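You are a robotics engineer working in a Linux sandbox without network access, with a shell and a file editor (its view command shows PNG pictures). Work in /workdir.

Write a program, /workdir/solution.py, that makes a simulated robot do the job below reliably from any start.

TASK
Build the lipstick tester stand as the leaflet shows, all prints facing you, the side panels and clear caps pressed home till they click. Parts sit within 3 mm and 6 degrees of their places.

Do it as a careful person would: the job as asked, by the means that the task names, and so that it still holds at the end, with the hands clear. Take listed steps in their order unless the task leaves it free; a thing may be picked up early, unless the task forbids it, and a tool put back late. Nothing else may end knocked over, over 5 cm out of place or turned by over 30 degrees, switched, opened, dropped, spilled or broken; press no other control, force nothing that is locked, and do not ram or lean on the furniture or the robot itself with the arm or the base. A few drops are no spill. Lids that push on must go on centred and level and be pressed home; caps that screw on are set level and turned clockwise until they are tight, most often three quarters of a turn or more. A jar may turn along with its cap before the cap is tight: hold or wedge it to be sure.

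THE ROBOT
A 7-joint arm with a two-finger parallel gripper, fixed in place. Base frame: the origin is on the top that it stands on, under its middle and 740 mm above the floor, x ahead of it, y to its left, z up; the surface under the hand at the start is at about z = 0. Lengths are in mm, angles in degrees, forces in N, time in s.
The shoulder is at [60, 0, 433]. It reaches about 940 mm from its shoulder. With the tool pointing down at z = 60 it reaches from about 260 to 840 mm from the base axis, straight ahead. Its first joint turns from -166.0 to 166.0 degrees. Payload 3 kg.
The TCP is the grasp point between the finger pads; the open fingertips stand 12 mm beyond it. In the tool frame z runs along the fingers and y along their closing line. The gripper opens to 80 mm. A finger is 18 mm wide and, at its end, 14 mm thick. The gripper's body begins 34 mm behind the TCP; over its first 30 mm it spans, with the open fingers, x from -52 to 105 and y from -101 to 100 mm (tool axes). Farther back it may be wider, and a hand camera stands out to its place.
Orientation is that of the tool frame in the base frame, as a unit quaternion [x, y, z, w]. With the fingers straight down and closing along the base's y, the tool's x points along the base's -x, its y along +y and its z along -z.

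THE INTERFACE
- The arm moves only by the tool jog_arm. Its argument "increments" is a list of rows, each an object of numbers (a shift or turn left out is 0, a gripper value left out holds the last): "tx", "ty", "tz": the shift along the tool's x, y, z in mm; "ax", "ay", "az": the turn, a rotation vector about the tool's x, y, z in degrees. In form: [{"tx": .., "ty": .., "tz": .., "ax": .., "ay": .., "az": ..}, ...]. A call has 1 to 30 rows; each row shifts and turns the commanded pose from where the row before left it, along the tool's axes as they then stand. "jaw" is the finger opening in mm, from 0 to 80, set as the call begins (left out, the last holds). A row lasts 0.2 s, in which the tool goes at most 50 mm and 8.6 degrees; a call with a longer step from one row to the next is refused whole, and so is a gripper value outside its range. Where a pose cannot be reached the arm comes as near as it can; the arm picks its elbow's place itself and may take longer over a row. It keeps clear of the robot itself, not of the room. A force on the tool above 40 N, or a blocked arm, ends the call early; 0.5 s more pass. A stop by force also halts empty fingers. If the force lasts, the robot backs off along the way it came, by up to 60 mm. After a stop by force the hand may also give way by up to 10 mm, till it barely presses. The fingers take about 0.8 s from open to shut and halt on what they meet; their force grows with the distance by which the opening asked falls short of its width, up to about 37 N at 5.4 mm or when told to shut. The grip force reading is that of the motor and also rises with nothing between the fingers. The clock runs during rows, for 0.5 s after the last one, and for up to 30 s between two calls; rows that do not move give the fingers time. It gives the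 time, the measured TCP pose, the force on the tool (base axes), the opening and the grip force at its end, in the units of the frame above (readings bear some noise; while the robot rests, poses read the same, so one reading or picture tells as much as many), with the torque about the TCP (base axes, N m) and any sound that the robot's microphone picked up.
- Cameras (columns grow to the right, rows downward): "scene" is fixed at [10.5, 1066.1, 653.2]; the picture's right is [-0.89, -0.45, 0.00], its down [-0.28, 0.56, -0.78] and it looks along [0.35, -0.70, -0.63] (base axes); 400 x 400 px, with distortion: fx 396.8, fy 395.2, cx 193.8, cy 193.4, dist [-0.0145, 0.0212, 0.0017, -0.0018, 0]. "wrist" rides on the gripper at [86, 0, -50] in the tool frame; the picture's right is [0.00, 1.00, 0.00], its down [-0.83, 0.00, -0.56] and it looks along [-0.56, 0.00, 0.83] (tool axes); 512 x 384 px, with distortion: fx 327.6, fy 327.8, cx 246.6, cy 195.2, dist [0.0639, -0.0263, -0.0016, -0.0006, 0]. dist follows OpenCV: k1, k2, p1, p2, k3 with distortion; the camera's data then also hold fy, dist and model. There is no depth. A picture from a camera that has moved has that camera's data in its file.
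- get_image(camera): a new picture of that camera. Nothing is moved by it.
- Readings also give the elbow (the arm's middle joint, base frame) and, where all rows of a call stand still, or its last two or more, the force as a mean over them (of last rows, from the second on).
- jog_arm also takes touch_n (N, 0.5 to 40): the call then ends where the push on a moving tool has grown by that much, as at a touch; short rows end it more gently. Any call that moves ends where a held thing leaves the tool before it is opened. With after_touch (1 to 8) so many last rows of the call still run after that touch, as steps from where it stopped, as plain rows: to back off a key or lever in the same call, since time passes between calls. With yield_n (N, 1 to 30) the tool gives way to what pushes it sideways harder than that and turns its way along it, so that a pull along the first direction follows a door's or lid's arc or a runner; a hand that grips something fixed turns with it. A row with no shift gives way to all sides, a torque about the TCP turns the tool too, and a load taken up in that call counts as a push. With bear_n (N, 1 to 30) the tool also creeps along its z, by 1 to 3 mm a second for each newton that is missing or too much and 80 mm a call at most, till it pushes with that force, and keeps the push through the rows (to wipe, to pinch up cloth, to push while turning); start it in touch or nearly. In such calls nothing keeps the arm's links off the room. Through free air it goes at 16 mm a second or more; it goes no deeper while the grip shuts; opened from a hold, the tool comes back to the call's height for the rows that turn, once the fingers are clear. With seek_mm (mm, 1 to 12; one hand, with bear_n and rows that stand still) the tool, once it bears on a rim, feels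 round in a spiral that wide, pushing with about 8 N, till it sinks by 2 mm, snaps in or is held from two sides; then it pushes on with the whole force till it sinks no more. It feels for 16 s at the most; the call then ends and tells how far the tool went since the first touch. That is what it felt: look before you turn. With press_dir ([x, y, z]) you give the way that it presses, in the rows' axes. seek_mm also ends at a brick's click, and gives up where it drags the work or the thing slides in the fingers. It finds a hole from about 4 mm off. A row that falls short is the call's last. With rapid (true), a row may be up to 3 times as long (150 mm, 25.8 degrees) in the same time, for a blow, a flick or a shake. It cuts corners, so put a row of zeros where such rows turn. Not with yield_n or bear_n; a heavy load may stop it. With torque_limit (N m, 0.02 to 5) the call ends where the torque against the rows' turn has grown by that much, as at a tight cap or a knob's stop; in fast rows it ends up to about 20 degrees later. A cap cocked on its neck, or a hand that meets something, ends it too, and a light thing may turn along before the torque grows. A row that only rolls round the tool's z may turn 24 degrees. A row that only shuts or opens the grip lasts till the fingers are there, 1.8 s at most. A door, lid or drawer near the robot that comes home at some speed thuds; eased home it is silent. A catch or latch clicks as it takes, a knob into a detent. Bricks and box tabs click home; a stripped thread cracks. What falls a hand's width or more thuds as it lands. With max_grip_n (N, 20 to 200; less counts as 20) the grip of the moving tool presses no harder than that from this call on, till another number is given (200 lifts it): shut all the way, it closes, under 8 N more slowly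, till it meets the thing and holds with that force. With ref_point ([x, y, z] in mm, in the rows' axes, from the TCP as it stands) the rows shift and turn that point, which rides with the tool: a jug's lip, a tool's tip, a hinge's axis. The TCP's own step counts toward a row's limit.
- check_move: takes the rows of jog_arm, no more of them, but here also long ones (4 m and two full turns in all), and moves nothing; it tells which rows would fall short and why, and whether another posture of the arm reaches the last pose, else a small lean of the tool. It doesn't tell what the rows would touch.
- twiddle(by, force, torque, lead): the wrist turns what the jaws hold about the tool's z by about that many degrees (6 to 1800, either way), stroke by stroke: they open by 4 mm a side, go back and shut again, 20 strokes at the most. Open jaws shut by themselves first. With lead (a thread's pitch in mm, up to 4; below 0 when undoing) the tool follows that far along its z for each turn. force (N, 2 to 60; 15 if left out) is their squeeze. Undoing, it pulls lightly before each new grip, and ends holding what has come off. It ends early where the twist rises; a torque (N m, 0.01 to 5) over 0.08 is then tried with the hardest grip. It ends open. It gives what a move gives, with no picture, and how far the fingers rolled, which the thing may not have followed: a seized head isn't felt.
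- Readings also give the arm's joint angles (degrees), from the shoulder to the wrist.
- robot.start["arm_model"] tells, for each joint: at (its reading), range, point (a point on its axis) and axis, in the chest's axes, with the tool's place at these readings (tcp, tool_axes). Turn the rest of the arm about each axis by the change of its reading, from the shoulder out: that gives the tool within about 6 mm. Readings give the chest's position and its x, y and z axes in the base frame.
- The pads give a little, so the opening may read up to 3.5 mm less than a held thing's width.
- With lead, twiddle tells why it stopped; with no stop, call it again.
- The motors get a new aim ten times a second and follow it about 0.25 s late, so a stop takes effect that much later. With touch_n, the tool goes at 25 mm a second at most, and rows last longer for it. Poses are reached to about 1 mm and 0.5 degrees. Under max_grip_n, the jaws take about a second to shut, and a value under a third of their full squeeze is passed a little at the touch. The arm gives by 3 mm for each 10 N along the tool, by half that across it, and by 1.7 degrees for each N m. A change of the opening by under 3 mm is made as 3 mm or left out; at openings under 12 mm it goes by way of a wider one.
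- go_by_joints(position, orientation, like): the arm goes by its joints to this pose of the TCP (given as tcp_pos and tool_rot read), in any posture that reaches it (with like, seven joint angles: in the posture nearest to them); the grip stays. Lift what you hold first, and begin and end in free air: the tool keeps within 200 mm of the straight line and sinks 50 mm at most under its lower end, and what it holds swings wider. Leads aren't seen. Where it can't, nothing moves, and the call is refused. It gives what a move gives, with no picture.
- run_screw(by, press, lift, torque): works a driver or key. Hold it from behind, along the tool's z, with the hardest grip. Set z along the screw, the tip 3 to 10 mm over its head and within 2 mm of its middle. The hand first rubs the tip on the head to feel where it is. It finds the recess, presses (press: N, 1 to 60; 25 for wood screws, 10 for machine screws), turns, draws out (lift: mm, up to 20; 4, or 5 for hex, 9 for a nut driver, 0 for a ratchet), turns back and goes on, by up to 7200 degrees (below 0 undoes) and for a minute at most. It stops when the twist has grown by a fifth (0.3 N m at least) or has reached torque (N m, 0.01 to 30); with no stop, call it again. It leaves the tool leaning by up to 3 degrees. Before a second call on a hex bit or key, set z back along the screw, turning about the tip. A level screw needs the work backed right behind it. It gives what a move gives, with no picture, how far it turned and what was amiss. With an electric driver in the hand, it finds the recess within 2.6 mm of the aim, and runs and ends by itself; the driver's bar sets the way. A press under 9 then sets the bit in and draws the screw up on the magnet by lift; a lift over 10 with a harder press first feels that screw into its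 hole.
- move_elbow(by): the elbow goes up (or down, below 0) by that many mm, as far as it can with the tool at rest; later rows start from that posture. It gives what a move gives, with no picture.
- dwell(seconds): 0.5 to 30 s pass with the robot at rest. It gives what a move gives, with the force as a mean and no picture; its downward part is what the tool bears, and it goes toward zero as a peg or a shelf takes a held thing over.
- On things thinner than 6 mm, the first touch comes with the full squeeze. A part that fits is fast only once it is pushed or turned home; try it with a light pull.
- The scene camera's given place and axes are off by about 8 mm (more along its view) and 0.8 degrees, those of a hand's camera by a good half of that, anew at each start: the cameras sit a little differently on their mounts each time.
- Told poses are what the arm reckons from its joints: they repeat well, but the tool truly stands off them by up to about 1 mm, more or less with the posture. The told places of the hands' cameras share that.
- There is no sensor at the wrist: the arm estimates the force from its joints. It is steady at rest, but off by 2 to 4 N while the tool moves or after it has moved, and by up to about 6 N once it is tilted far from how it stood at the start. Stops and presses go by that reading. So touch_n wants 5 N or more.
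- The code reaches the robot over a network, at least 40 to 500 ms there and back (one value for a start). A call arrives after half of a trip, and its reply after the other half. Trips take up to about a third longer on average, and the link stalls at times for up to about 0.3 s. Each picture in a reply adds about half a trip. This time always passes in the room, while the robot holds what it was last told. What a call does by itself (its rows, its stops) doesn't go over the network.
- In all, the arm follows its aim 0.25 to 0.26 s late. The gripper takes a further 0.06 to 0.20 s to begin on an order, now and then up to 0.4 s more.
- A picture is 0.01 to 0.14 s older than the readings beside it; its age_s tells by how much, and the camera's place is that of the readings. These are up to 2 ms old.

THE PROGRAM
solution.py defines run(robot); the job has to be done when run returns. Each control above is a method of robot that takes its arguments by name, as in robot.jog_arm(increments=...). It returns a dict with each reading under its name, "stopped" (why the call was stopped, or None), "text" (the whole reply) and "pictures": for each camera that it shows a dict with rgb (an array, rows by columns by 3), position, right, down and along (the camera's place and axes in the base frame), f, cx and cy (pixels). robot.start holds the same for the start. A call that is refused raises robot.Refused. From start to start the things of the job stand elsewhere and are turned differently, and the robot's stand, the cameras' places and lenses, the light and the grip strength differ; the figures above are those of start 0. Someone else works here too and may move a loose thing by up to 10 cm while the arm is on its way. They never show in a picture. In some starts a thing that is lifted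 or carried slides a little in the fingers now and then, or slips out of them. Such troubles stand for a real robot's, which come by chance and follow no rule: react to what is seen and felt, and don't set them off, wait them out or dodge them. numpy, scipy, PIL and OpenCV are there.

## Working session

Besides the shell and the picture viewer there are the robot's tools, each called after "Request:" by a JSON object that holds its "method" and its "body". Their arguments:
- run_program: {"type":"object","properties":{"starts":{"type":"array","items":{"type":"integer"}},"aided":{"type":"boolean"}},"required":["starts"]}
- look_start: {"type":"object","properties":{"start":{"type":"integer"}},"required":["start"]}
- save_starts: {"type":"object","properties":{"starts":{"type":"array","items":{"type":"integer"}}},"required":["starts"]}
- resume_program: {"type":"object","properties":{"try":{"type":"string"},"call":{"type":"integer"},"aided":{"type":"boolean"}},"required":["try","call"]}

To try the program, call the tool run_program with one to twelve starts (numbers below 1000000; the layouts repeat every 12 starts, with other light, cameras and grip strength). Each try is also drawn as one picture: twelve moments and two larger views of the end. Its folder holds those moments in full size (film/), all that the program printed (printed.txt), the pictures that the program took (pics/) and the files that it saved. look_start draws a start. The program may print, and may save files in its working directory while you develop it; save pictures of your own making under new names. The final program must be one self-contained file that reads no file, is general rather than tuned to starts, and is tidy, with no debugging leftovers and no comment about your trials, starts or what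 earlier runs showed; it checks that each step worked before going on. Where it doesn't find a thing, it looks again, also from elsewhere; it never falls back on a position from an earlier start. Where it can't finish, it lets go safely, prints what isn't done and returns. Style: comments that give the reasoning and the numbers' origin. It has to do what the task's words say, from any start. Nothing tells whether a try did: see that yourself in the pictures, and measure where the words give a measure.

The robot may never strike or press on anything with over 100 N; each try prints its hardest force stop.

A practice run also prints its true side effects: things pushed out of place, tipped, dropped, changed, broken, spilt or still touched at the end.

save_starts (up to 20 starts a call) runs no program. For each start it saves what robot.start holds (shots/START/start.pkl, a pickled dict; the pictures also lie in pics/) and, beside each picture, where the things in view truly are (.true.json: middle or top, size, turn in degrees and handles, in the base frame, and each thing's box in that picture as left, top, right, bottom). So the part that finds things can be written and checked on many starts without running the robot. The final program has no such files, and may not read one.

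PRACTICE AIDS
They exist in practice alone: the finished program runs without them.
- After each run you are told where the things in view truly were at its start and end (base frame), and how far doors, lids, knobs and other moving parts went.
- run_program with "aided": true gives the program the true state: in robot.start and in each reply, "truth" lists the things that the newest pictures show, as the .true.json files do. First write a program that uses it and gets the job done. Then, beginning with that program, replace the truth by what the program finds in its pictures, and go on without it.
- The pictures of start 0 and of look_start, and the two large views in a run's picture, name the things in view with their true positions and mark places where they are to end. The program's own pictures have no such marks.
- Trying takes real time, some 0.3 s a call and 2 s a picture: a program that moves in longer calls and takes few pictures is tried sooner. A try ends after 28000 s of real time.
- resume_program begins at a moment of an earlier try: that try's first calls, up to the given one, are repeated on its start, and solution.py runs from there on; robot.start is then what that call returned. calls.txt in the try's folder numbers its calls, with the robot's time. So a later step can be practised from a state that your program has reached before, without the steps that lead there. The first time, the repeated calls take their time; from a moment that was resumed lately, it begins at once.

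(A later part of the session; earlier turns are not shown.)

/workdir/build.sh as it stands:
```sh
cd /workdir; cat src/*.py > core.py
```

```bash
cd /workdir; sh build.sh; (timeout 3000 python sim.py 0 1 2 3 4 5 6 7 8 9 10 11 > simall.txt 2>&1 &) ; cat src/d_eyes.py
```

```text
# ------------------------------------------------------------------ pictures

# Colours relative to the table's wood, which cancels the camera's cast: mean
# and spread of lightness, warmth and pinkness (see View.tones), measured on
# the parts. A second row is the same stuff in shade or at a glancing angle.
COLOURS = {
    'wood': [(.2, -.04, -.01, .16, .06, .028), (-.25, .07, -.005, .35, .06, .028)],
    'black': [(-1.1, -.23, .02, .3, .05, .025), (-1.2, 0, .02, .4, .12, .04)],
    'white': [(.38, -.29, -.01, .17, .05, .025), (.08, -.23, 0, .2, .04, .02)],
    'grey': [(-.15, -.31, .02, .32, .04, .02)],
    'clear': [(-.03, -.25, -.055, .17, .05, .018), (-.1, -.15, -.04, .2, .05, .018),
              (-.35, -.23, -.012, .17, .05, .014)],  # on the tray
    'pink': [(-.1, -.15, .1, .27, .06, .03)],
    'gold': [(-.55, .72, -.13, .25, .14, .06), (-.5, .5, -.05, .2, .12, .05)],
    'maroon': [(-.8, .06, .72, .3, .08, .16), (-.77, .17, .36, .3, .06, .15)],
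    'teal': [(-.3, -.21, -.23, .28, .08, .05)],
    'violet': [(-.75, -.17, .34, .27, .08, .11), (-.66, -.48, .68, .27, .11, .12)],
    'cocoa': [(-.95, .27, .1, .24, .09, .06)],
    'sand': [(-.06, .05, .045, .2, .05, .02), (-.49, .17, .055, .22, .06, .022)],
    'ruby': [(-.75, .34, .6, .25, .08, .2), (-.6, .26, 1.02, .25, .08, .14)],
    'coral': [(-.52, .54, .27, .28, .13, .05)],
    'peony': [(-.42, -.03, .48, .25, .07, .1), (-.1, -.18, .59, .25, .06, .07)],
}


def frame_of(picture):
    axes = np.array([picture['right'], picture['down'], picture['along']]).T
    return rigid(Rotation.from_matrix(axes).as_matrix(), picture['position'])


class Camera:
    """What is known of the hand camera."""

    def __init__(self, picture, tool):
        self.in_tool = inv(tool) @ frame_of(picture)
        self.slant = np.eye(4)  # how it truly sits, from where it is told to
        self.wood = None  # the table's colour as it sees it


class View:
    """A picture of the hand camera, freed of its distortion."""

    def __init__(self, picture, camera, opening):
        self.camera, self.told = camera, frame_of(picture)
        self.focal = np.array([picture['f'], picture['fy']])
        self.centre = np.array([picture['cx'], picture['cy']])
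        K = np.vstack([np.c_[np.diag(self.focal), self.centre], [0, 0, 1]])
        size = picture['rgb'].shape[1::-1]
        x, y = cv2.initUndistortRectifyMap(K, np.array(picture['dist']), None, K, size, cv2.CV_32F)
        self.rgb = cv2.remap(picture['rgb'].astype(np.float32), x, y, cv2.INTER_CUBIC).clip(0, 255)
        hidden = ((x < 1) | (y < 1) | (x > size[0] - 2) | (y > size[1] - 2)).astype(np.uint8)
        for finger in np.split(fingers(opening), 2):
            for part in (finger[finger[:, 2] > -15], finger[finger[:, 2] < -7]):
                self.paint(hidden, apply(self.told @ inv(camera.in_tool), part))
        self.clear = 1 - cv2.dilate(hidden, np.ones((7, 7))).astype(np.float32)

    def pose(self):
        return self.told @ self.camera.slant

    def eye(self):
        return self.pose()[:3, 3]

    def project(self, points):
        local = apply(inv(self.pose()), points)
        return local[..., :2] / np.maximum(local[..., 2:], 1e-3) * self.focal + self.centre

    def rays(self, pixels):
        flat = (pixels - self.centre) / self.focal
        return unit(np.concatenate([flat, np.ones_like(flat[..., :1])], -1)) @ self.pose()[:3, :3].T

    def paint(self, mask, points):
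        """Mark the pixels that a convex body covers."""
        points = points[apply(inv(self.pose()), points)[:, 2] > 20]
        if len(points):
            cv2.fillConvexPoly(mask, cv2.convexHull(self.project(points).round().astype(np.int32)), 1)

    def uncovered(self, things):
        """1 where neither the fingers nor any of the things fill the picture."""
        mask = np.zeros(self.clear.shape, np.uint8)
        for thing in things:
            for solid in thing.solids:
                self.paint(mask, apply(thing.pose, solid.skin(50)))
        return self.clear * (1 - cv2.dilate(mask, np.ones((5, 5))))

    @cached_property
    def tones(self):
        """Lightness, warmth and pinkness, as logarithms. Warmth runs from white to the wood's hue."""
        smooth = cv2.GaussianBlur(self.rgb, None, 0.7)
        rgb = smooth / self.camera.wood + 0.06
        r, g, b = np.log(rgb).transpose(2, 0, 1)
        r = np.where(smooth[..., 0] > 245, np.maximum(r, g + 0.55 * (g - b)), r)  # red is first to saturate
        return np.log(rgb.mean(2)), 0.5 * (r - g) + 0.87 * (g - b), 0.87 * (r - g) - 0.5 * (g - b)

    @cached_property
    def likeness(self):
        """For each colour, how well each pixel suits it beside the one that suits best."""
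        tones = self.tones
        density = {name: sum(np.exp(-0.5 * sum(((t - m) / s) ** 2 for t, m, s in zip(tones, row, row[3:])))
                             / (row[3] * row[4] * row[5]) for row in rows) for name, rows in COLOURS.items()}
        best = np.max([*density.values(), 2 * density['wood']], axis=0) + 1
        likeness = {name: d / best for name, d in density.items()}
        likeness['hole'] = np.clip((cv2.blur(tones[0], (41, 41)) - tones[0]) / 0.3, 0, 1)
        return likeness


def sample(image, pixels):
    """An image's values at any array of pixel positions; zero outside it."""
    flat = pixels.reshape(-1, 2).clip(-9, 9999).astype(np.float32)
    rows = np.resize(flat, (len(flat) // 1000 + 1, 1000, 2))  # remap wants a picture-sized map
    values = cv2.remap(image, rows, None, cv2.INTER_LINEAR)
    return values.reshape(-1, *image.shape[2:])[:len(flat)].reshape(pixels.shape[:-1] + image.shape[2:])


def wood_colour(views):
    """The median of the pixels that have a hue which wood can have under any cast."""
    rgb = np.vstack([v.rgb[::4, ::4].reshape(-1, 3) for v in views]) + 1
    r, g, b = np.log(rgb).T
    return np.median(rgb[(abs(r - g - 0.19) < 0.12) & (abs(g - b - 0.35) < 0.17) & (rgb[:, 1] > 70)], axis=0)


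# ------------------------------------------------------------------- fitting

def outline(thing, view, others):
    """Points of the thing, in its own frame, at which the picture should show
    an edge; with their pixels, the outward normals there and the colour inside."""
    eye = view.eye()
    step = np.clip(norm(thing.middle() - eye) / 70, 1.5, 5)
    edges = [s.edges(apply(inv(thing.pose), eye), step) for s in thing.coloured]
    points, tangents = (np.vstack(a) for a in zip(*edges))
    colours = np.repeat([s.colour for s in thing.coloured], [len(p) for p, _ in edges])
    pixels = view.project(apply(thing.pose, points))
    along = view.project(apply(thing.pose, points + 0.1 * tangents)) - pixels
    normals = unit(along)[:, ::-1] * [1, -1]
    distance = norm(apply(thing.pose, points) - eye)
    names, own = np.array([s.colour for s in thing.looks]), []
    good = (sample(view.clear, pixels) > 0.99) & (norm(along) * distance > 0.2 * 0.1 * view.focal[0])
    for side in (-1, 1):
        depth, solid = thing.hit(eye, view.rays(pixels + side * 0.6 * normals))
        seen = np.where(np.isfinite(depth), names[solid], '')
        own.append(seen == colours)
        good &= (depth > distance - 6) & (seen != 'any')
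    good &= own[0] != own[1]
    for other in others:
        if good.any() and other is not thing:
            good[good] = other.hit(eye, view.rays(pixels[good]))[0] > distance[good] - 1
    normals *= np.where(own[0], 1, -1)[:, None]
    return points[good], pixels[good], normals[good], colours[good]


def find_edges(view, pixels, normals, colours, reach):
    """Along each normal, the offset to the likeliest edge, and the trust in it
    (0 to 1). An edge is a peak of the colour's slope, best with the right
    colour inside and another outside, and within about `reach` pixels."""
    steps = np.arange(-2 * reach - 3, 2 * reach + 3.1, 0.5)
    spots = pixels[:, None] + steps[:, None] * normals[:, None]
    rgb = sample(view.rgb, spots) / view.camera.wood
    slope = gaussian_filter1d(rgb, 1.4, axis=1, order=1)
    slope = norm(slope - 0.7 * slope.mean(2, keepdims=True))  # shadows change lightness more than hue
    own = np.zeros(slope.shape)
    for colour in set(colours):
        own[colours == colour] = sample(view.likeness[colour], spots[colours == colour])
    own = gaussian_filter1d(own, 1.5, axis=1)
    before, here, after = slope[:, 3:-5], slope[:, 4:-4], slope[:, 5:-3]
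    trust = (here >= before) * (here > after) * here / (here + 0.01) * sample(view.clear, spots[:, 4:-4])
    trust *= 0.15 + 0.85 * np.maximum(own[:, :-8] - own[:, 8:], 0)
    offsets = steps[4:-4] + 0.25 * (before - after) / np.minimum(before - 2 * here + after, -1e-9)
    best = np.arange(len(pixels)), np.argmax(trust * np.exp(-0.5 * (steps[4:-4] / reach) ** 2), axis=1)
    return offsets[best] * (trust[best] > 0), trust[best]


def fit(thing, views, others, leeway, axes=np.eye(3), reaches=(8, 5, 3, 2, 1.5), slant_leeway=np.zeros(6)):
    """Move the thing till its outline lies on the pictures' edges. `leeway` is
    how far it may be off along and about the `axes`, and `slant_leeway` the same
    for the camera on its mount. Gives the share of the outline that was found."""
    camera, start, slant = views[0].camera, thing.pose, views[0].camera.slant
    frame = rigid(axes, thing.middle())
    leeway = np.r_[leeway, slant_leeway]
    free = np.eye(12)[leeway > 0] * leeway

    def put(x):
        thing.pose = frame @ twist((x @ free)[:6]) @ inv(frame) @ start
        camera.slant = slant @ twist((x @ free)[6:])

    def misses(x):
        put(x)
        return np.concatenate([np.sum((view.project(apply(thing.pose, points)) - edges) * normals, 1)
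                               for view, points, edges, normals, _ in found])

    x = np.zeros(len(free))
    for reach in reaches:
        found = []
        for view in views:
            points, pixels, normals, colours = outline(thing, view, others)
            if len(points):
                offsets, trust = find_edges(view, pixels, normals, colours, reach)
                found.append((view, points, pixels + offsets[:, None] * normals, normals, trust))
        if not found:
            return 0.0
        trust, miss = np.concatenate([f[4] for f in found]), misses(x)
        J = np.array([misses(x + 0.01 * e) - miss for e in np.eye(len(x))]).T * 100
        step = np.zeros(len(x))
        for _ in range(6):  # Cauchy weights let stray edges count for little
            weights = trust / (reach ** 2 + (2.5 * (miss + J @ step)) ** 2) * 1.5
            step = -np.linalg.solve(J.T @ (J * weights[:, None]) + np.eye(len(x)), J.T @ (weights * miss) + x)
        x += step
        miss = misses(x)
    return np.sum(trust * np.exp(-0.5 * miss ** 2)) / (len(trust) + 10)


def cap_facing(cap, view, others):
    """Evidence that a cap's top is where its pose says, and not its mouth.
    Each layer of its plastic cools the wood behind it, so the warmth along its
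    axis is compared with a count of the walls and the lid that each ray crosses."""
    eye, z = apply(inv(cap.pose), view.eye()), np.arange(-20, 64, 0.5)
    points = apply(cap.pose, z[:, None, None] * Z + np.linspace(-5, 5, 9)[:, None] * unit(np.cross(eye, Z)))
    pixels = view.project(points)
    warmth = np.median(sample(view.tones[1], pixels), axis=1)  # the median drops highlights
    slope = np.abs(z - eye[2]) / norm(eye[:2])
    used = (np.abs(z - 21.9) < 23.5 + 10.3 * slope) & (sample(view.clear, pixels[:, 4]) > 0.99)
    for other in others:
        used &= other.hit(view.eye(), view.rays(pixels[:, 4]))[0] > norm(points[:, 4] - view.eye())
    if used.sum() < 40:
        return 0.0

    def misfit(height):
        walls = sum(np.abs(height + side * slope - 20.7) < 20.7 for side in (-9.4, 9.4))
        lid, body = (np.abs(height - middle) < half + 10.3 * slope for middle, half in ((42.6, 1.2), (21.9, 21.9)))
        layers = gaussian_filter1d(walls + 0.5 * lid + 0.75 * body, norm(eye) / 150)[used]
        miss = warmth[used] - np.polyval(np.polyfit(layers, warmth[used], 1), layers)
        return np.mean(np.minimum(np.abs(miss), 0.05) ** 2)

    right, wrong = (min(misfit(height + d) for d in np.linspace(-1, 1, 5)) for height in (z, 43.8 - z))
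    return np.log(wrong / right) * min(1, (unit(eye - 22 * Z)[2] / 0.6) ** 2)  # steep views can mislead


def bar_facing(bar, view, others):
    """Evidence that a bar's three colour swatches are on its front. Their hue
    differs from the bar's by 0.18 or more; a bare side varies by under 0.05."""
    side = unit(apply(inv(bar.pose), view.eye()))[1]
    points = apply(bar.pose, [[(x + d, 17 * np.sign(side), 9) for d in (-27, -8, 0, 8, 27)] for x in (-55, 0, 55)])
    pixels = view.project(points)
    hues = sample(np.dstack(view.tones[1:]), pixels)
    seen = sample(view.clear, pixels) > 0.99
    for other in others:
        seen &= other.hit(view.eye(), view.rays(pixels))[0] > norm(points - view.eye())
    contrast = norm(hues[:, 1:4].mean(1) - hues[:, ::4].mean(1))[seen.all(1)]
    if abs(side) < 0.3 or len(contrast) < 2:
        return 0.0
    return -np.sign(side) * (2.0 if np.median(contrast) > 0.1 else -0.6)


def panel_facing(panel, view, others):
    """Evidence that a panel's tall end is where its pose says: the colour that this explains."""
    right, wrong = Matcher('panel', [view], []).score(np.array([panel.pose, flipped(panel)]))
    return (right - wrong) / 400


def flipped(thing):
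    """The pose that fills the same room the other way round."""
    return thing.pose @ (shift(z=thing.height) @ turn('x', 180) if thing.round else turn('z', 180))


# ----------------------------------------------------------------- searching

class Matcher:
    """Rates poses of a kind of thing by how much of its colours they explain."""

    def __init__(self, kind, views, known):
        self.thing = Thing(kind, shift())
        solids = self.thing.coloured
        step = max(8, np.sqrt(sum(np.prod(np.sort(s.half)[1:]) for s in solids) / 8))
        parts = []
        for solid in solids:
            points, areas = solid.patches(step)
            bare = np.min([s.distance(points + 0.05 * unit(areas)) for s in self.thing.looks], axis=0) > 0
            bare &= norm(areas) > 5
            parts.append((points[bare], areas[bare], [solid.colour] * bare.sum()))
        self.points, self.areas, self.colours = (np.concatenate(a) for a in zip(*parts))
        self.views = views
        self.masks = [view.uncovered(known) for view in views]
        # Gold mirrors its surroundings, so that little of it need show its own colour.
        self.evidence = [{c: (view.likeness[c] - (0.1 if c == 'gold' else 0.35)) * mask for c in np.unique(self.colours)}
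                         for view, mask in zip(views, self.masks)]

    def score(self, poses):
        """The area, in mm2 as the cameras see it, that has the right colour, less that which hasn't."""
        totals = {colour: np.zeros(len(poses)) for colour in self.evidence[0]}
        for view, evidence in zip(self.views, self.evidence):
            shown = np.maximum(unit(apply(inv(poses), view.eye()[None])[:, 0] - self.points.mean(0)) @ self.areas.T, 0)
            pixels = view.project(apply(poses, self.points))
            for colour, image in evidence.items():
                mine = self.colours == colour
                totals[colour] += np.sum(shown[:, mine] * sample(image, pixels[:, mine]), 1)
        if 'gold' in totals:  # a lipstick needs both its colours, for wood in shade looks like sand
            return np.sqrt(np.prod(np.maximum(list(totals.values()), 0), axis=0))
        return sum(totals.values())

    def guesses(self, rests, count, random):
        """Rest poses, turned at random and slid along the table till a patch lies on a pixel of its colour."""
        guesses = []
        for view, evidence in zip(self.views, self.evidence):
            for colour, image in evidence.items():
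                pixels = np.argwhere(image > 0.2)[:, ::-1]
                if len(pixels):
                    n = count // (len(self.views) * len(evidence))
                    rays = view.rays(random.choice(pixels, n) + 0.0)
                    poses = twists(random.uniform(-180, 180, (n, 1)) * np.eye(6)[5]) @ random.choice(rests, n)
                    patch = apply(poses, random.choice(self.points[self.colours == colour], (n, 1)))[:, 0]
                    seen = view.eye() + rays * ((patch[:, 2] - view.eye()[2]) / rays[:, 2])[:, None]
                    poses[:, :3, 3] += seen - patch
                    guesses.append(poses[rays[:, 2] < -0.3])
        return np.concatenate(guesses + [np.zeros((0, 4, 4))])

    def climb(self, poses, leeway, random, rounds=10, tries=30):
        """Improve each pose by random steps, ever smaller, about the thing's middle."""
        for k in range(rounds):
            steps = random.normal(size=(len(poses), tries, 6)) * leeway * 0.75 ** k
            steps[:, 0] = 0
            middles = apply(poses, Z[None] * self.thing.height / 2)
            moves = twists(steps.reshape(-1, 6)).reshape(len(poses), tries, 4, 4)
            moves[..., :3, 3] += middles - (moves[..., :3, :3] @ middles[..., None])[..., 0]
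            trials = moves @ poses[:, None]
            scores = self.score(trials.reshape(-1, 4, 4)).reshape(len(poses), tries)
            poses = trials[np.arange(len(poses)), scores.argmax(1)]
        return poses

    def distinct(self, poses, scores, count):
        """The best poses, leaving out those that are much like a better one."""
        size = self.thing.solids[0].half * (not self.thing.round)
        ends = apply(poses, [size * (X + Y), -size * (X + Y) + self.thing.height * Z])
        free, chosen = scores > 0, []
        while free.any() and len(chosen) < count:
            chosen.append(np.argmax(np.where(free, scores, -1)))
            free &= norm(ends - ends[chosen[-1]]).max(1) > 18 + size.max() / 4
        return poses[chosen]
```

```bash
cd /workdir; cat src/e_scout.py
```

```text
# ------------------------------------------------------------------- looking

SUPPORTS = ('plinth', 'tray', 'rack')
FACING = {'cap': cap_facing, 'white': bar_facing, 'grey': bar_facing, 'panel': panel_facing}
# The kit; big things come first, since what they cover is left out of later searches.
KIT = ('card', 'panel', 'panel', 'tray', 'white', 'grey', 'pot', 'peony', 'coral', 'ruby', 'violet', 'cocoa', 'sand',
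       *['cap'] * 6)
FOUND = 0.16  # share of an outline: true ones get 0.25 to 0.75, chance fits about 0.1


class Scout:
    """Takes the pictures, and keeps the arm's list of things true."""

    def __init__(self, arm):
        self.arm, self.random = arm, arm.random
        self.camera = Camera(arm.robot.start['pictures']['wrist'], arm.pose)
        self.plinth = None
        self.table = np.zeros((0, 2), np.float32)  # the corners of the wood seen so far
        self.ghosts = []  # what was taken for a part, but wasn't there at a close look

    def snap(self):
        return View(self.arm.robot.get_image(camera='wrist')['pictures']['wrist'], self.camera, self.arm.width)

    def look(self, target, distance, tilts=(0, 25), sides=None, subject=None, unlike=()):
        """Picture a point from about `distance`, tilted from the vertical within
        `tilts`, from one of the headings `sides`. Of many such places the easiest
        is taken that shows the subject and differs from the views `unlike`."""
        arm, draw = self.arm, self.random.uniform
        for slack in (0, 1, 2):
            count = 120
            side = draw(0, 360, count) if sides is None else self.random.choice(sides, count)
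            side = side + draw(-15, 15, count) * (1 + slack)
            tilt = draw(tilts[0] - 8 * slack, tilts[1] + 8 * slack, count)
            roll, far = self.random.normal(0, 40 + 30 * slack, count), draw(1, 1.3 + 0.3 * slack, count)
            cameras = np.array([shift(*target) @ hand_down(s + 180, t) @ turn('z', r + 90) @ shift(z=-distance * f)
                                for s, t, r, f in zip(side, tilt, roll, far)])
            tools, eyes = cameras @ inv(self.camera.in_tool), cameras[:, :3, 3]
            q, cost = arm.kin.postures(tools)
            cost += 8 * (far - 1) + np.abs(q - arm.q).max(1) / 60
            for view in unlike:
                cost += 6 * np.exp(-(norm(eyes - view.eye()) / (0.6 * distance)) ** 2)
            best = [k for k in np.argsort(cost)[:30] if np.isfinite(cost[k])]
            if best:
                best = [k for k, room in zip(best, arm.path_room(q[best])) if room > 20][:12]
            for k in sorted(best, key=lambda k: cost[k] + 15 * self.hidden(subject, eyes[k]))[:2]:
                try:
                    arm.travel(tools[k], q[k])
                except NoWay:
                    continue
                return self.snap()
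        raise Trouble('there is no place to look from')

    def hidden(self, thing, eye):
        """The share of a thing that others hide from a point."""
        if thing is None:
            return 0.0
        points = apply(thing.pose, thing.skin(max(thing.solids[0].half) / 1.5))
        nearest = np.min([t.hit(eye, unit(points - eye))[0] for t in self.arm.bodies([thing])], axis=0)
        return np.mean(nearest < norm(points - eye) - 2)

    def spread_table(self, views):
        """Add the wood in the views to the table's outline."""
        cells = np.stack(np.meshgrid(*[np.arange(-1100, 1100, 8.0)] * 2, [0]), -1)[:, :, 0]
        wood = np.max([sample(v.likeness['wood'] * v.clear, v.project(cells)) for v in views], axis=0) > 0.3
        wood = cv2.morphologyEx(wood.astype(np.uint8), cv2.MORPH_OPEN, np.ones((7, 7))) > 0
        corners = np.vstack([self.table, cells[wood][:, :2].astype(np.float32)])
        self.table = cv2.convexHull(corners)[:, 0] if len(corners) else corners

    def inland(self, points):
        """How far points are inside the table's outline."""
        if len(self.table) < 3:
            return np.full(len(points), -np.inf)
        inward = unit(np.roll(self.table, -1, 0) - self.table)[:, ::-1] * [-1, 1]
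        return np.min(points[:, :2] @ inward.T - np.sum(self.table * inward, 1), axis=1)

    def ground(self, points):
        """The height of whatever lies under each point."""
        heights = [t.height * (t.distance(points * (X + Y) + Z) < 0) for t in self.arm.things if t.kind in SUPPORTS]
        return np.max(heights + [np.zeros(len(points))], axis=0)

    def rests(self, kind, fallen):
        """The poses, but for place and heading, in which a thing may stand or have fallen."""
        thing = Thing(kind, shift())
        usual = {'leaflet': [shift(z=6) @ turn('x', -30)], 'card': [shift(z=4)], 'panel': [shift(z=16)],  # in the rack
                 'cap': [lying((0, 0), 0, thing)] * 3 + [shift(), shift(z=5)]}  # or in a hole of the tray
        if not fallen:
            return np.array(usual.get(kind, [shift()]))
        poses = [shift(), lying((0, 0), 0, thing)] if thing.round else [shift()]
        if kind in ('panel', 'card'):
            poses = [shift(z=min(thing.solids[0].half)) @ turn('y' if kind == 'panel' else 'x', a) for a in (90, -90)]
        levels = [0, 0] + [t.height for t in self.arm.things if t.kind in SUPPORTS]
        return np.array([raised(pose, level) for pose in poses for level in levels] + usual.get(kind, []))

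    def leeway(self, thing):
        """The directions in which a loose thing's pose is open, and their axes."""
        if thing.kind == 'card' and not thing.askew:  # it leans a little in its slot
            return np.array([4, 4, 0, 0.3, 0, 4]), turn('z', heading(thing.pose[:, 0]))[:3, :3]
        spins = not thing.round or abs(thing.pose[2, 2]) < 0.9
        return np.array([4, 4, 4, 6, 6, 6] if thing.askew else [4, 4, 0, 0, 0, 6 * spins]), np.eye(3)

    def refine(self, thing, views):
        return fit(thing, views, self.arm.bodies(), *self.leeway(thing))

    def search(self, kind, views, rests, askew=False, near=None):
        """The likeliest thing of a kind that is not yet known, and the share of its outline."""
        known = self.arm.bodies()
        ghosts = [t for t in self.ghosts if t.kind == kind]
        matcher = Matcher(kind, views, [t for t in known if t.kind not in SUPPORTS] + ghosts)
        corners = matcher.thing.skin(1e3)

        def possible(poses):
            middles = apply(poses, Z[None] * matcher.thing.height / 2)[:, 0]
            good = (self.inland(middles) > -25) & (room_around(middles[:, None], known) > 1)
            if self.plinth:  # the kit's patch, and the 10 cm that a thing may be moved
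                good &= (np.abs(apply(inv(self.plinth.pose), middles)[:, :2] - [-40, -90]) < [500, 420]).all(1)
            if near is not None:
                good &= norm((middles - near)[:, :2]) < 150
            lowest = apply(poses, corners)[..., 2].min(1)  # the rack holds a panel 16 mm up
            return poses[good & (lowest > -4) & (lowest < np.maximum(self.ground(middles) + 6 + 70 * askew, 17))]

        poses = possible(matcher.guesses(rests, 20000 if askew else 5000, self.random))
        step = 4 + matcher.thing.solids[0].half.max() / 5
        for count in (40 if askew else 14, 6):
            if len(poses):
                poses = matcher.distinct(poses, matcher.score(poses), count)
            if len(poses):
                poses = possible(matcher.climb(poses, np.array([step, step, step * askew, 20 * askew, 20 * askew, 20]),
                                               self.random))
        if kind == 'tray' and len(poses):  # its holes match as well one row off, or crosswise
            jumps = [shift(25.75 * i, 25.75 * j) @ turn('z', 90 * (i % 2))
                     for i in range(-4, 5) for j in range(-4, 5) if (i + j) % 2 == 0]
            poses = (poses[:, None] @ np.array(jumps)).reshape(-1, 4, 4)
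        best, rating, share = None, 0, 0.0
        for pose in matcher.distinct(poses, matcher.score(poses), 4) if len(poses) else []:
            thing = Thing(kind, pose, 1.0)
            thing.askew = askew
            found = fit(thing, views, known, *self.leeway(thing), reaches=(5, 3, 2, 1.5))
            new = found ** 2 * matcher.score(thing.pose[None])[0]
            if new > rating:
                best, rating, share = thing, new, found
        return best, share

    def calibrate(self, plinth, views):
        """Fit the camera's seat on its mount (off by some 5 mm and half a degree) along with the plinth."""
        return fit(plinth, views, self.arm.bodies(), [10, 10, 0, 0, 0, 4], reaches=(10, 8, 6, 4, 3, 2, 1.5, 1.5),
                   slant_leeway=[5, 5, 5, 0.5, 0.5, 0.5])

    def find_plinth(self):
        """Look round from high up, beginning where the hand is. The hand keeps
        to the near side of what it looks at, since there is a wall somewhere beyond."""
        views, self.camera.slant = [], np.eye(4)
        for swing in heading(self.arm.pose[:3, 3]) + np.array([0, 35, -35, 70, -70, 15, -15, 105, -105]):
            views.append(self.look(apply(turn('z', swing), [540, 0, 0]), 470, (5, 20), [swing + 180]))
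            self.camera.wood = wood_colour(views) if self.camera.wood is None else self.camera.wood
            self.spread_table(views[-1:])
            plinth, share = self.search('plinth', views[-3:], self.rests('plinth', False))
            if share < 0.1:
                continue
            for side in heading(-plinth.middle()) + np.array([-60, 60]):  # glare spoils any single view
                views.append(self.look(plinth.middle(), 450, (12, 25), [side]))
            plinth, _ = self.search('plinth', views[-3:], self.rests('plinth', False))
            # A black thing of another size fits only with the camera far off its mount.
            if plinth and self.calibrate(plinth, views[-3:]) > 0.35 and norm(self.camera.slant[:3, 3]) < 20:
                if plinth.pose[:2, 1] @ plinth.pose[:2, 3] < 0:  # its front is to the robot
                    plinth.pose = flipped(plinth)
                plinth.margin = 0.0
                return plinth, views[-3:]
            self.camera.slant = np.eye(4)
        raise Trouble('the plinth is not to be seen')

    def overview(self, distance=460, jitter=0):
        """Pictures that cover the kit's patch, each part of it from two places or more."""
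        places = np.array([(270, 40), (150, -280), (-110, -300), (-330, -240), (-320, 70), (-60, 90)])
        places = places + self.random.uniform(-jitter, jitter, places.shape)
        views = [self.look(apply(self.plinth.pose, [*place, 0]), distance) for place in places]
        self.spread_table(views)
        return views

    def find_tall_things(self, views, wall):
        """Add the leaflet, the rack with its load, and the keep-outs round the kit's patch."""
        stand, found = self.plinth.pose, []
        for kind in ('leaflet', 'panel', 'panel'):
            found.append(self.find(kind, views) or self.find(kind, self.overview(jitter=90)))
            if not found[-1]:
                raise Trouble(f'the {kind} is not to be seen')
        leaflet, left, right = sorted(found, key=lambda t: (t.kind, t.middle() @ stand[:3, 0]))
        leaflet.margin = 4.0
        # The rack holds the panels 80 mm apart and the card 107 mm behind them.
        # From above the card is a mere line, so look at its front.
        rack = shift(*(left.middle() + right.middle())[:2] / 2) @ turn('z', heading(right.middle() - left.middle()))
        card = Thing('card', rack @ shift(0, 107, 4), 1.0)
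        for side in heading(-rack[:, 1]) + np.array([-25, 25]):
            views.append(self.look(apply(rack, [0, 50, 60]), 400, (25, 40), [side]))
        if abs(norm(right.middle() - left.middle()) - 80) > 8 or self.refine(card, views[-2:]) < FOUND:
            raise Trouble('the card is not to be seen')
        # The table's left edge is square to the heading in which the wood ends soonest.
        turns = [stand @ turn('z', a) for a in range(165, 196)]
        ends = [((self.table - stand[:2, 3]) @ T[:2, 0]).max() for T in turns]
        edge, foot = turns[np.argmin(ends)], leaflet.pose[:2, 3]
        wall.pose = shift(*foot) @ turn('z', heading(-edge[:, 0])) @ shift(y=185)
        self.arm.things += [card, Thing('rack', rack, 2), Thing('goods', edge @ shift(min(ends) + 60)),
                            Thing('easel', shift(*foot) @ turn('z', heading(leaflet.pose[:, 0])), 5),
                            Thing('sign', stand @ shift(490, 100))]

    def survey(self):
        """Find the plinth, calibrate the camera on it and find all else."""
        unseen = Thing('unseen', shift(z=285))  # over the leaflet's top
        things = self.arm.things = [t for t in self.arm.things if t.kind in ('mount', 'pole', 'column')] + [unseen]
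        self.plinth = None
        self.plinth, views = self.find_plinth()
        wall = Thing('wall', self.plinth.pose @ shift(y=270))  # it is some 350 mm behind, and a little askew
        things += [self.plinth, wall]
        views += self.overview()
        self.find_tall_things(views, wall)
        unseen.pose = shift(z=105)  # over the panels in their rack
        for side in heading(self.plinth.pose[:, 0]) + np.array([-90, 0, 180]):
            views.append(self.look(self.plinth.middle(), 280, (15, 30), [side], self.plinth))
        self.calibrate(self.plinth, views)
        for thing in things:
            if thing.kind in ('leaflet', 'panel', 'card'):
                self.refresh(thing, views, FOUND)
        for attempt in range(3):
            for kind in dict.fromkeys(KIT):
                while self.missing(kind) and self.find(kind, views, fallen=attempt > 0):
                    pass
            if attempt == 2 or not any(self.missing(kind) for kind in KIT):
                break
            views = self.overview(360, 90)
        things.remove(unseen)

    def missing(self, kind):
        return KIT.count(kind) > sum(t.kind == kind for t in self.arm.things)

    def find(self, kind, views, fallen=False):
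        """Add a thing of that kind to the list, if the views show one more."""
        thing, share = self.search(kind, views, self.rests(kind, fallen))
        if fallen and share < 0.4:
            spun = Rotation.random(300, random_state=self.random).as_matrix()
            rests = np.array([rigid(R, (0, 0, z)) for R, z in zip(spun, self.random.uniform(0, 110, 300))])
            leaning, more = self.search(kind, views, rests, askew=True)
            if more > 1.3 * share:
                thing, share = leaning, more
        if share < FOUND:
            return None
        self.arm.things.append(thing)
        return thing

    def find_again(self, kind, places):
        """Look for a thing round the places where it was last, then all over the table."""
        for place in places:
            views = []
            for _ in range(3):
                views.append(self.look(place * (X + Y), 330, (10, 35), unlike=views))
            thing = self.find(kind, views, fallen=True)
            if thing:
                return thing
        for distance in (460, 360):
            thing = self.find(kind, self.overview(distance, 70), fallen=True)
            if thing:
                return thing
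        self.ghosts = []
        raise Trouble(f'the {kind} is not to be seen')

    def inspect(self, thing):
        """Measure a loose thing from close by, and find out which way round it is. Gives the views."""
        distance = 170 + 0.9 * thing.solids[0].half.max() + 70 * (thing.kind == 'card')
        tilts, sides = (15, 35), None
        asks = thing.kind in FACING and not thing.sure
        if thing.kind == 'card':
            sides = [heading(-thing.pose[:, 1])]
        elif thing.kind == 'panel' or asks:  # a panel shows its steps, a bar its print, a cap its ends
            axis = thing.pose[:3, {'panel': 0, 'cap': 2}.get(thing.kind, 1)]
            tilts = (42, 52) if thing.kind == 'cap' else (30, 42)
            sides = [heading(axis), heading(-axis)] if abs(axis[2]) < 0.8 else None
        views, before = [], thing.pose
        for _ in range(4):
            views.append(self.look(thing.middle(), distance, tilts, sides, thing, views))
            if self.refine(thing, views) < FOUND:
                thing.pose = before
                if len(views) > 1:
                    self.ghosts += [thing] * thing.steady  # it has been taken for a part twice
                    raise Lost(thing)
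                continue
            if asks:
                evidence = sum(FACING[thing.kind](thing, v, self.arm.bodies([thing])) for v in views)
                if abs(evidence) < 0.9 and len(views) < 4:
                    continue
                if evidence < 0:
                    thing.pose = flipped(thing)
                    self.refine(thing, views)
                thing.sure, asks = abs(evidence) > 0.5, False
            if len(views) > 2 * thing.askew:
                break
        thing.margin = 0.0
        for other in self.arm.obstacles([thing]):  # the hand will pass close to its neighbours
            if other.margin and other.kind in KIT and other.distance(thing.middle()) < 120:
                self.refresh(other, views)
        return views

    def refresh(self, thing, views, least=0.35):
        """Take a better pose from the views, if they show that share of the outline."""
        before, old = thing.pose, thing.middle()
        share = self.refine(thing, views)
        if share > least + 0.02 * norm(thing.middle() - old):
            return True
        thing.pose = before
        return False

    def check_stand(self, subject=None, unlike=()):
        """Measure the plinth anew, since it is loose; the fitted parts go along. Gives the view."""
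        plinth, views = self.plinth, []
        while len(views) < 5:
            front, before = heading(-plinth.pose[:, 1]), plinth.pose
            target = (plinth.middle() + (subject or plinth).middle()) / 2
            views.append(self.look(target, 290 + 30 * len(views), (15, 35), front + np.array([-30, 0, 30]),
                                   subject, [*unlike, *views]))
            if self.refresh(plinth, views[-1:], 0.4):
                change = untwist(inv(before) @ plinth.pose)
                if norm(change[:2]) < 1.5:  # within the scatter of single views, so average
                    plinth.pose = before @ twist(change / 2)
            elif len(views) > 1:
                fitted = [t for t in self.arm.things if t.seat or t is plinth]
                self.arm.things = [t for t in self.arm.things if t not in fitted]
                moved, share = self.search('plinth', views, self.rests('plinth', False), near=plinth.middle())
                self.arm.things += fitted
                if share < 0.35:
                    continue
                plinth.pose = moved.pose if moved.pose[:2, 0] @ before[:2, 0] > 0 else flipped(moved)
            else:
                continue
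            for thing in self.arm.things:
                if thing.seat:
                    thing.pose = plinth.pose @ thing.seat.pose
            return views[-1]
        raise Trouble('the plinth is not to be seen')
```

```bash
cd /workdir; cat src/f_job.py; cat tracer.py; cat ed.py
```

```text
# ------------------------------------------------------------------- the job

# pose: in the plinth's frame; depth: from the rim to home; rise: where the way in begins.
Seat = namedtuple('Seat', 'kind pose depth rise')
# The leaflet's steps, with the places measured on the plinth, panels and bars.
# The white bar goes first, as the grey one would be in the hand's way.
HOLES = [shift(x - 28.5, y, z) for y, z in ((16.5, 74.5), (-39.5, 38.5)) for x in (-54, 0, 54)]
LIPSTICKS = [Seat(shade, hole, 13.5, 35) for shade, hole in zip(SHADES, HOLES)]
STEPS = [
    [Seat('panel', shift(x, -11.5, 8), 12, 35) for x in (-123.5, 66.5)],
    [Seat('white', shift(-28.5, -39.5, 34), 22, 45)],
    [Seat('grey', shift(-28.5, 16.5, 70), 22, 45)],
    LIPSTICKS[:3],
    LIPSTICKS[3:],
    [Seat('cap', raised(hole, 35.5), 21, 55) for hole in HOLES],
    [Seat('pot', shift(111.5, -26.5, 10), 10, 30)],
    [Seat('card', shift(-28.5, 60, 6), 14, 34)],
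]
CLICKING = ('panel', 'cap')


class Job:
    def __init__(self, robot):
        self.arm = Arm(robot)
        self.scout = Scout(self.arm)
        self.planner = Planner(self.arm, self.scout)
        self.origin = None  # where the held thing was taken from

    def loose(self, kind=None):
        return [t for t in self.arm.things if t.kind in KIT and t.kind != 'tray' and not t.seat
                and kind in (None, t.kind)]

    def fitted(self, seat):
        return next((t for t in self.arm.things if t.seat is seat), None)

    def pose_of(self, seat):
        return self.scout.plinth.pose @ seat.pose

    def hosts(self, seat):
        """The lipstick that a cap goes over, which is no obstacle to the fingers round the cap."""
        return [t for t in self.arm.things if seat.kind == 'cap' and t.seat and t.kind in SHADES
                and norm(t.seat.pose[:2, 3] - seat.pose[:2, 3]) < 1]

    # ---- single moves

    def pick(self, thing, way, views):
        """Go near, see that the thing is still there, and take it."""
        arm, before, middle, (_, grasp, stance) = self.arm, thing.pose, thing.middle(), way
        arm.jaws(stance.opening)
        arm.travel(stance.start, stance.q)
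        view = self.scout.snap()
        if len(outline(thing, view, arm.bodies())[0]) > 30:
            if self.scout.refine(thing, [view]) < FOUND or norm(thing.middle() - middle) > 7:
                thing.pose = before
                if not thing.steady:
                    raise Lost(thing)
            elif thing.askew or thing.kind == 'card':  # one view can't tell a lean
                self.scout.refine(thing, views + [view])
        goal = thing.pose @ inv(before) @ stance.pose
        arm.line(goal @ shift(z=-45))
        arm.jog(goal, step=5, touch_n=9)
        if arm.is_at(goal, 2.5):
            arm.jaws(0, max_grip_n=20 if thing.kind == 'cap' else 200)  # a cap's wall is thin
        if not (arm.is_at(goal, 4) and max(grasp.width - 3.5, 1) < arm.width < grasp.width + grasp.slack + 1.5):
            arm.jaws(stance.opening)
            arm.line(goal @ shift(z=-55))
            raise Lost(thing)
        arm.held, arm.hold, arm.grip, self.origin = thing, hold_of(grasp), arm.width, goal @ inv(grasp.pose)
        arm.line(raised(goal, 20), step=15)

    def hover(self, target, rise, but=()):
        """Carry the load to above its target. Gives the stance."""
        arm = self.arm
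        stance = self.planner.stances(arm.held, [target], [Grasp(inv(arm.hold), arm.grip, 0)], rise, but)[0][0]
        if stance.pose is None:
            raise NoWay('there is no room to set it down')
        arm.travel(stance.start, stance.q)
        return stance

    def bear(self, force, **options):
        self.arm.jog(self.arm.aim, bear_n=force, press_dir=(-self.arm.pose[2, :3]).tolist(), **options)

    def press_till_click(self):
        """Caps click at 14 to 18 N and panels under 25 N; the force reading may be 4 N off."""
        for force in (23, 30):
            if not self.arm.clicked:
                self.bear(force, still=8)

    def feel_in(self, goal, depth):
        """Lower the load till it touches, then ease it in: first by a push, which
        the chamfers guide, then by a spiral. Gives how high it stays, and if it is in.
        A load that has slid in the fingers touches early and stays high, but sinks as far."""
        arm = self.arm
        arm.jog(raised(goal, -6), step=2.5, touch_n=5)
        gap = first = (arm.pose - goal)[2, 3]
        for options in (dict(still=8), dict(still=2, seek_mm=3)):
            if max(2.5, first - depth + 2.5) < gap < depth + 14 and depth:
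                self.bear(12, **options)
                gap = (arm.pose - goal)[2, 3]
        return gap, -5 < gap < max(depth - 4.5, first - 0.6 * depth)

    def let_go(self, pose, opening, rise):
        arm = self.arm
        thing, arm.held = arm.held, None
        thing.pose = pose
        arm.jaws(opening)
        arm.line(raised(arm.pose, rise))

    def set_down(self, rest):
        stance = self.hover(rest, 35)
        slotted = self.arm.held.kind in ('panel', 'card') and rest[2, 2] > 0.99  # back into the rack
        self.feel_in(stance.pose, (26 - rest[2, 3]) * slotted)
        self.arm.held.margin = 1.0
        self.let_go(rest, stance.opening, 35)

    def stand_is_there(self, view):
        """False if the picture shows the stand's place, but not its edges there."""
        found = []
        for thing in self.arm.things:
            if thing is self.scout.plinth or (thing.seat and thing.kind != 'cap'):
                points, *edges = outline(thing, view, self.arm.bodies() + [self.arm.held])
                if len(points):
                    offsets, trust = find_edges(view, *edges, 4)
                    depths = norm(apply(thing.pose, points) - view.eye())
                    found += list(trust * (np.abs(offsets) * depths / view.focal[0] < 2))
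        return len(found) < 60 or np.mean(found) > 0.15

    def insert(self, seat):
        """Put the load into its seat, measuring the stand anew after a miss."""
        arm, thing = self.arm, self.arm.held
        for attempt in range(3):
            if attempt:
                self.scout.check_stand()
            stance = self.hover(self.pose_of(seat), seat.rise, self.hosts(seat))
            if attempt or self.stand_is_there(self.scout.snap()):
                arm.clicked = False
                gap, inside = self.feel_in(stance.pose, seat.depth)
                if inside:
                    if seat.kind == 'panel':
                        self.press_till_click()
                    thing.seat, thing.home, thing.askew = seat, arm.clicked or seat.kind not in CLICKING, gap > 2.5
                    self.let_go(self.pose_of(seat), stance.opening, seat.rise)
                    return
                arm.line(stance.start, step=10)
        thing.sure = False
        raise Trouble('it does not go in')

    def press(self, thing):
        """Press a part home with the shut fingertips, till it clicks."""
        arm = self.arm
        top = apply(thing.pose, [0, 12, 62] if thing.kind == 'panel' else [0, 0, thing.height])
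        tools = np.array([shift(*top + tip_depth(lean) * Z) @ hand_down(yaw, lean)
                          for lean in (0, 10, -10) for yaw in range(0, 360, 15)])
        q, cost = arm.kin.postures(raised(tools, 20))
        room = arm.hand_room(tools, 0, [thing, *self.hosts(thing.seat)])
        cost += np.where(room > 2, -room / 10, np.inf) + 3 * (tools[:, 2, 2] > -0.999) + np.abs(q - arm.q).max(1) / 90
        k = np.argmin(cost)
        if not np.isfinite(cost[k]):
            raise Trouble('there is no room to press')
        arm.travel(raised(tools[k], 35))
        arm.jaws(0, max_grip_n=20)
        arm.clicked = False
        arm.jog(raised(tools[k], -3), step=2.5, touch_n=5)
        gap = (arm.pose - tools[k])[2, 3]
        if arm.reply['stopped'] and gap < thing.seat.depth:
            self.press_till_click()
        gap = (arm.pose - tools[k])[2, 3]
        arm.line(raised(tools[k], 35))
        thing.home = arm.clicked
        if not arm.clicked and abs(gap) > 3:
            raise Lost(thing)

    @staticmethod
    def sits(thing, target):
        """If a thing is within the task's 3 mm and 6 degrees of a pose."""
        miss = untwist(inv(target) @ thing.pose)
        return (norm(thing.middle() - apply(target, thing.height / 2 * Z)) < 3
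                and (angle(thing.pose[:3, 2], Z) if thing.round else norm(miss[3:])) < 6)

    def verify(self, thing):
        """See that a part sits in its seat. A click is proof enough; if not
        even its height was felt, it takes two views to tell."""
        views = []
        for _ in range(3):
            views.append(self.scout.check_stand(thing, views))
            seen = Thing(thing.kind, thing.pose)
            seen.askew = thing.askew
            share = fit(seen, views, self.arm.bodies([thing]), *self.scout.leeway(seen))
            if (thing.home and thing.kind in CLICKING
                    or share > FOUND and self.sits(seen, thing.pose) and len(views) > thing.askew):
                thing.askew = False
                return
        raise Lost(thing)

    # ---- whole parts

    def move_aside(self, thing):
        """Move a round part to a free place in front of the stand."""
        seat = next(s for step in STEPS for s in step if s.kind == thing.kind and not self.fitted(s))
        views = self.scout.inspect(thing)
        way, rest = self.planner.plan(thing, self.pose_of(seat), seat.rise, self.hosts(seat), -np.inf)
        self.pick(thing, way, views)
        self.set_down(rest)

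    def is_barred(self, thing):
        """If the parts that are fitted before this one would keep the hand from it."""
        last = next(k for k, step in enumerate(STEPS) if any(seat.kind == thing.kind for seat in step))
        built, others = [Thing(s.kind, self.pose_of(s), 3) for step in STEPS[:last + 1] for s in step], self.loose()
        self.arm.things += built
        barred = self.planner.ease(thing, others)
        del self.arm.things[-len(built):]
        return barred > 12 and barred > self.planner.ease(thing, others) + 2

    def clear_back(self):
        """Move forward, while there is room, the parts that the stand would bar the hand from."""
        for _ in range(3):
            for thing in self.loose():
                if thing.round and not thing.cleared and thing in self.arm.things:
                    thing.cleared = not self.is_barred(thing) or self.attempt(self.move_aside, thing)
                    if not thing.cleared and thing in self.arm.things:
                        self.make_room(thing)

    def make_room(self, thing):
        """Move a neighbour that keeps the hand from a part."""
        near = [t for t in self.loose() if t.round and t is not thing and thing.distance(t.middle()) < 140]
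        near.sort(key=lambda t: (self.planner.ease(thing, [t]), thing.distance(t.middle())))
        return any(self.attempt(self.move_aside, other) for other in near[:3])

    def mount(self, seat):
        """Bring one part to its seat, if need be by way of the table, and make it fast."""
        thing = self.fitted(seat)
        if not thing:
            thing = min(self.loose(seat.kind), key=lambda t: (t.mishaps, norm(t.middle())), default=None)
            thing = thing or self.scout.find_again(seat.kind, [])
            thing.mishaps += 1
            for limit in (9, 25, np.inf):
                views = self.scout.inspect(thing)
                target = self.pose_of(seat)
                if self.sits(thing, target):  # it was only lost from sight
                    thing.seat, thing.pose, thing.home = seat, target, seat.kind not in CLICKING
                    break
                try:
                    way, rest = self.planner.plan(thing, target, seat.rise, self.hosts(seat), limit)
                except NoWay:
                    if thing.mishaps > 1:
                        self.make_room(thing)
                    raise
                self.pick(thing, way, views)
                if rest is target:
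                    self.insert(seat)
                    break
                self.set_down(rest)
        if not thing.home:
            self.press(thing)
        if seat.kind != 'cap' or not thing.home:
            self.verify(thing)

    def recover(self, lost):
        """Find a lost thing at once, for till then it is an unknown obstacle."""
        old = lost.thing
        new = self.scout.find_again(old.kind, lost.places)
        new.mishaps, new.steady = old.mishaps, norm(new.middle() - old.middle()) < 4

    def attempt(self, action, *arguments):
        """Do something; if it goes wrong, get the hand free and find what is lost. Gives if it worked."""
        arm = self.arm
        try:
            action(*arguments)
            return True
        except Lost as lost:
            print(f'Looking again: {lost}.')
            arm.things.remove(lost.thing)
            self.attempt(self.recover, lost)
        except (Trouble, arm.robot.Refused) as trouble:
            print(f'Trying again: {trouble}.')
            if arm.held and action not in (self.set_down, self.give_up_load):
                if not self.attempt(self.set_down, self.origin) and arm.held:
                    self.attempt(self.give_up_load)
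        return False

    def give_up_load(self):
        """Lower the load on to whatever is under it, and open."""
        arm, thing = self.arm, self.arm.held
        arm.jog(raised(arm.pose, 15 - arm.pose[2, 3]), step=5, touch_n=6)
        self.let_go(arm.pose @ arm.hold, arm.grip + 12, 40)
        raise Lost(thing)

    def build(self):
        """Gives the seats that stay empty."""
        if not any(self.attempt(self.scout.survey) for _ in range(3)):
            return [seat for step in STEPS for seat in step]
        for step in STEPS:
            self.clear_back()
            todo = list(step)
            for _ in range(6):
                todo = [seat for seat in todo if not self.attempt(self.mount, seat)]
            if todo:
                break
        return [seat for step in STEPS for seat in step if not (self.fitted(seat) and self.fitted(seat).home)]


def run(robot):
    job = Job(robot)
    try:
        left = job.build()
        print('Not done: ' + ', '.join(seat.kind for seat in left) if left else 'The stand is built.')
    except (Trouble, robot.Refused) as trouble:
        print(f'Not done: the whole stand, as {trouble}')
    if job.scout.plinth:
        job.attempt(job.scout.check_stand)
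# development tracing of core's methods
import core,time,traceback,numpy as np,pickle,functools,sys
from core import *
import dev
D={'depth':0,'robot':None,'job':None,'t0':time.process_time()}
def ps(T):
    if abs(T[2,2])>0.9: return '(%.1f %.1f %.1f y%.1f%s)'%(*T[:3,3],heading(T[:,0]),'' if T[2,2]>0.9995 else ' t%.1f'%angle(T[:3,2],Z))
    return '(%.1f %.1f %.1f top>%.0f t%.0f)'%(*T[:3,3],heading(T[:,2]),angle(T[:3,2],Z))
def fmt(a):
    if isinstance(a,Thing): return a.kind+ps(a.pose)
    if isinstance(a,Seat): return 'seat:%s(%.0f,%.0f)'%(a.kind,*a.pose[:2,3])
    if isinstance(a,Grasp): return 'grasp(%.0f %.0f %.0f lean%.0f c%.1f)'%(*a.pose[:3,3],angle(a.pose[:3,2],-Z),a.cost)
    if isinstance(a,Way): return 'way(c%.1f %s yaw%.0f tilt%.0f %s o%.0f)'%(a.cost,fmt(a.grasp),heading(-a.stance.pose[:,0]),angle(a.stance.pose[:3,2],-Z),'slack%d'%a.grasp.slack if a.grasp.slack else '',a.stance.opening)
    if isinstance(a,Stance): return 'stance(c%.1f o%s)'%(a.cost,a.opening)
    if isinstance(a,View): return 'V%d'%getattr(a,'n',-1)
    if isinstance(a,np.ndarray): return ps(a) if a.shape==(4,4) else (str(a.round(1).tolist()) if a.size<8 else 'arr')
    if isinstance(a,(list,tuple)): return '['+' '.join(fmt(x) for x in a[:6])+']'
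    if isinstance(a,(float,np.floating)): return '%.2f'%a
    return str(a)[:40]
def say(*a):
    r=D['robot']; print('%4d %5.0f %4.0f'%(r.n,r.last['time'],time.process_time()-D['t0']),' '*D['depth']+' '.join(a),file=D['out'],flush=True)
def wrap(cls,name,enter=False):
    f=getattr(cls,name)
    @functools.wraps(f)
    def g(*a,**k):
        args=' '.join(fmt(x) for x in (a[1:] if isinstance(cls,type) else a[:2]))
        if enter: say('>',name,args); D['depth']+=1
        try: r=f(*a,**k)
        except Exception as e:
            if enter: D['depth']-=1
            say('!',name,type(e).__name__,str(e)); raise
        if enter: D['depth']-=1
        else: say(name,args,'->',fmt(r),*( ['now',fmt(a[1])] if name in('refine','calibrate') else ['now',fmt(a[0])] if name=='fit' else []))
        return r
    setattr(cls,name,g)
def install(robot,out):
    D['robot']=robot; D['out']=out
    if D.get('done'): return
    D['done']=1
    snap=Scout.snap
    def s(self):
        v=snap(self); v.n=D['robot'].n
        if D.get('states') is not None:
            pickle.dump((v.n,[(t.kind,t.pose) for t in self.arm.things if t is not self.arm.held],self.camera.slant,self.camera.wood,self.arm.width,(self.arm.held.kind,self.arm.pose@self.arm.hold) if self.arm.held else None,[(t.margin,t.sure,t.askew) for t in self.arm.things if t is not self.arm.held],self.table),D['states']); D['states'].flush()
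        return v
    Scout.snap=s
    for n in 'survey find_plinth overview inspect check_stand find_again'.split(): wrap(Scout,n,True)
    for n in 'search calibrate refine'.split(): wrap(Scout,n)
    for n in 'mount pick insert press verify move_aside clear_back make_room set_down give_up_load'.split(): wrap(Job,n,True)
    for n in 'feel_in stand_is_there is_barred'.split(): wrap(Job,n)
    wrap(Planner,'plan')
    for k,f in list(FACING.items()):
        def g(t,v,o,f=f):
            r=f(t,v,o); say('facing',fmt(t),fmt(v),fmt(float(r))); return r
        FACING[k]=g
    fit0=core.fit
    def fit1(t,views,*a,**k):
        r=fit0(t,views,*a,**k)
        if sys._getframe(1).f_code.co_name in('verify',):
            j=D['job']; ref=j.arm.pose@j.arm.hold if j.arm.held is t else None
            say(' fit',fmt(t),fmt(r),*(['d',fmt(untwist(inv(ref)@t.pose))] if ref is not None else []))
        return r
    core.fit=fit1
    init=Job.__init__
    def i(self,r): init(self,r); D['job']=self
    Job.__init__=i
def run(robot):
    r=dev.Log(robot); D['states']=open('states.pkl','wb'); install(r,open('trace.txt','w'))
    try: core.run(r)
    except Exception: traceback.print_exc(file=sys.stdout); traceback.print_exc(file=D['out'])
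    print('calls',r.n,'time',r.last['time'],'cpu',round(time.process_time()-D['t0']))
    j=D['job']
    if j.scout.plinth: print('plinth',ps(j.scout.plinth.pose))
def sub(p,*pairs):
    p='/workdir/src/'+p; s=open(p).read()
    for a,b in zip(pairs[::2],pairs[1::2]):
        assert s.count(a)==1,(p,a,s.count(a)); s=s.replace(a,b)
    open(p,'w').write(s)
def between(p,a,b,new):
    p='/workdir/src/'+p; s=open(p).read(); assert s.count(a)==1,(a,s.count(a)); i=s.index(a); j=s.index(b,i+1) if b else len(s)
    open(p,'w').write(s[:i]+new+s[j:])
```

```bash
cd /workdir; sleep 560; cat simall.txt
```

```text
0: left [] calls 562 cpu 133 aside 1 down 7 {'Trying again: there is no free way.': 1}
1: left [] calls 505 cpu 123 aside 1 down 5 {}
2: left [] calls 503 cpu 133 aside 1 down 6 {}
3: left [] calls 511 cpu 127 aside 0 down 5 {}
4: left [] calls 497 cpu 159 aside 0 down 4 {}
5: left [] calls 492 cpu 142 aside 0 down 5 {}
6: left [] calls 492 cpu 149 aside 0 down 2 {'Trying again: there is no free way.': 1}
7: left [] calls 510 cpu 144 aside 0 down 5 {}
```

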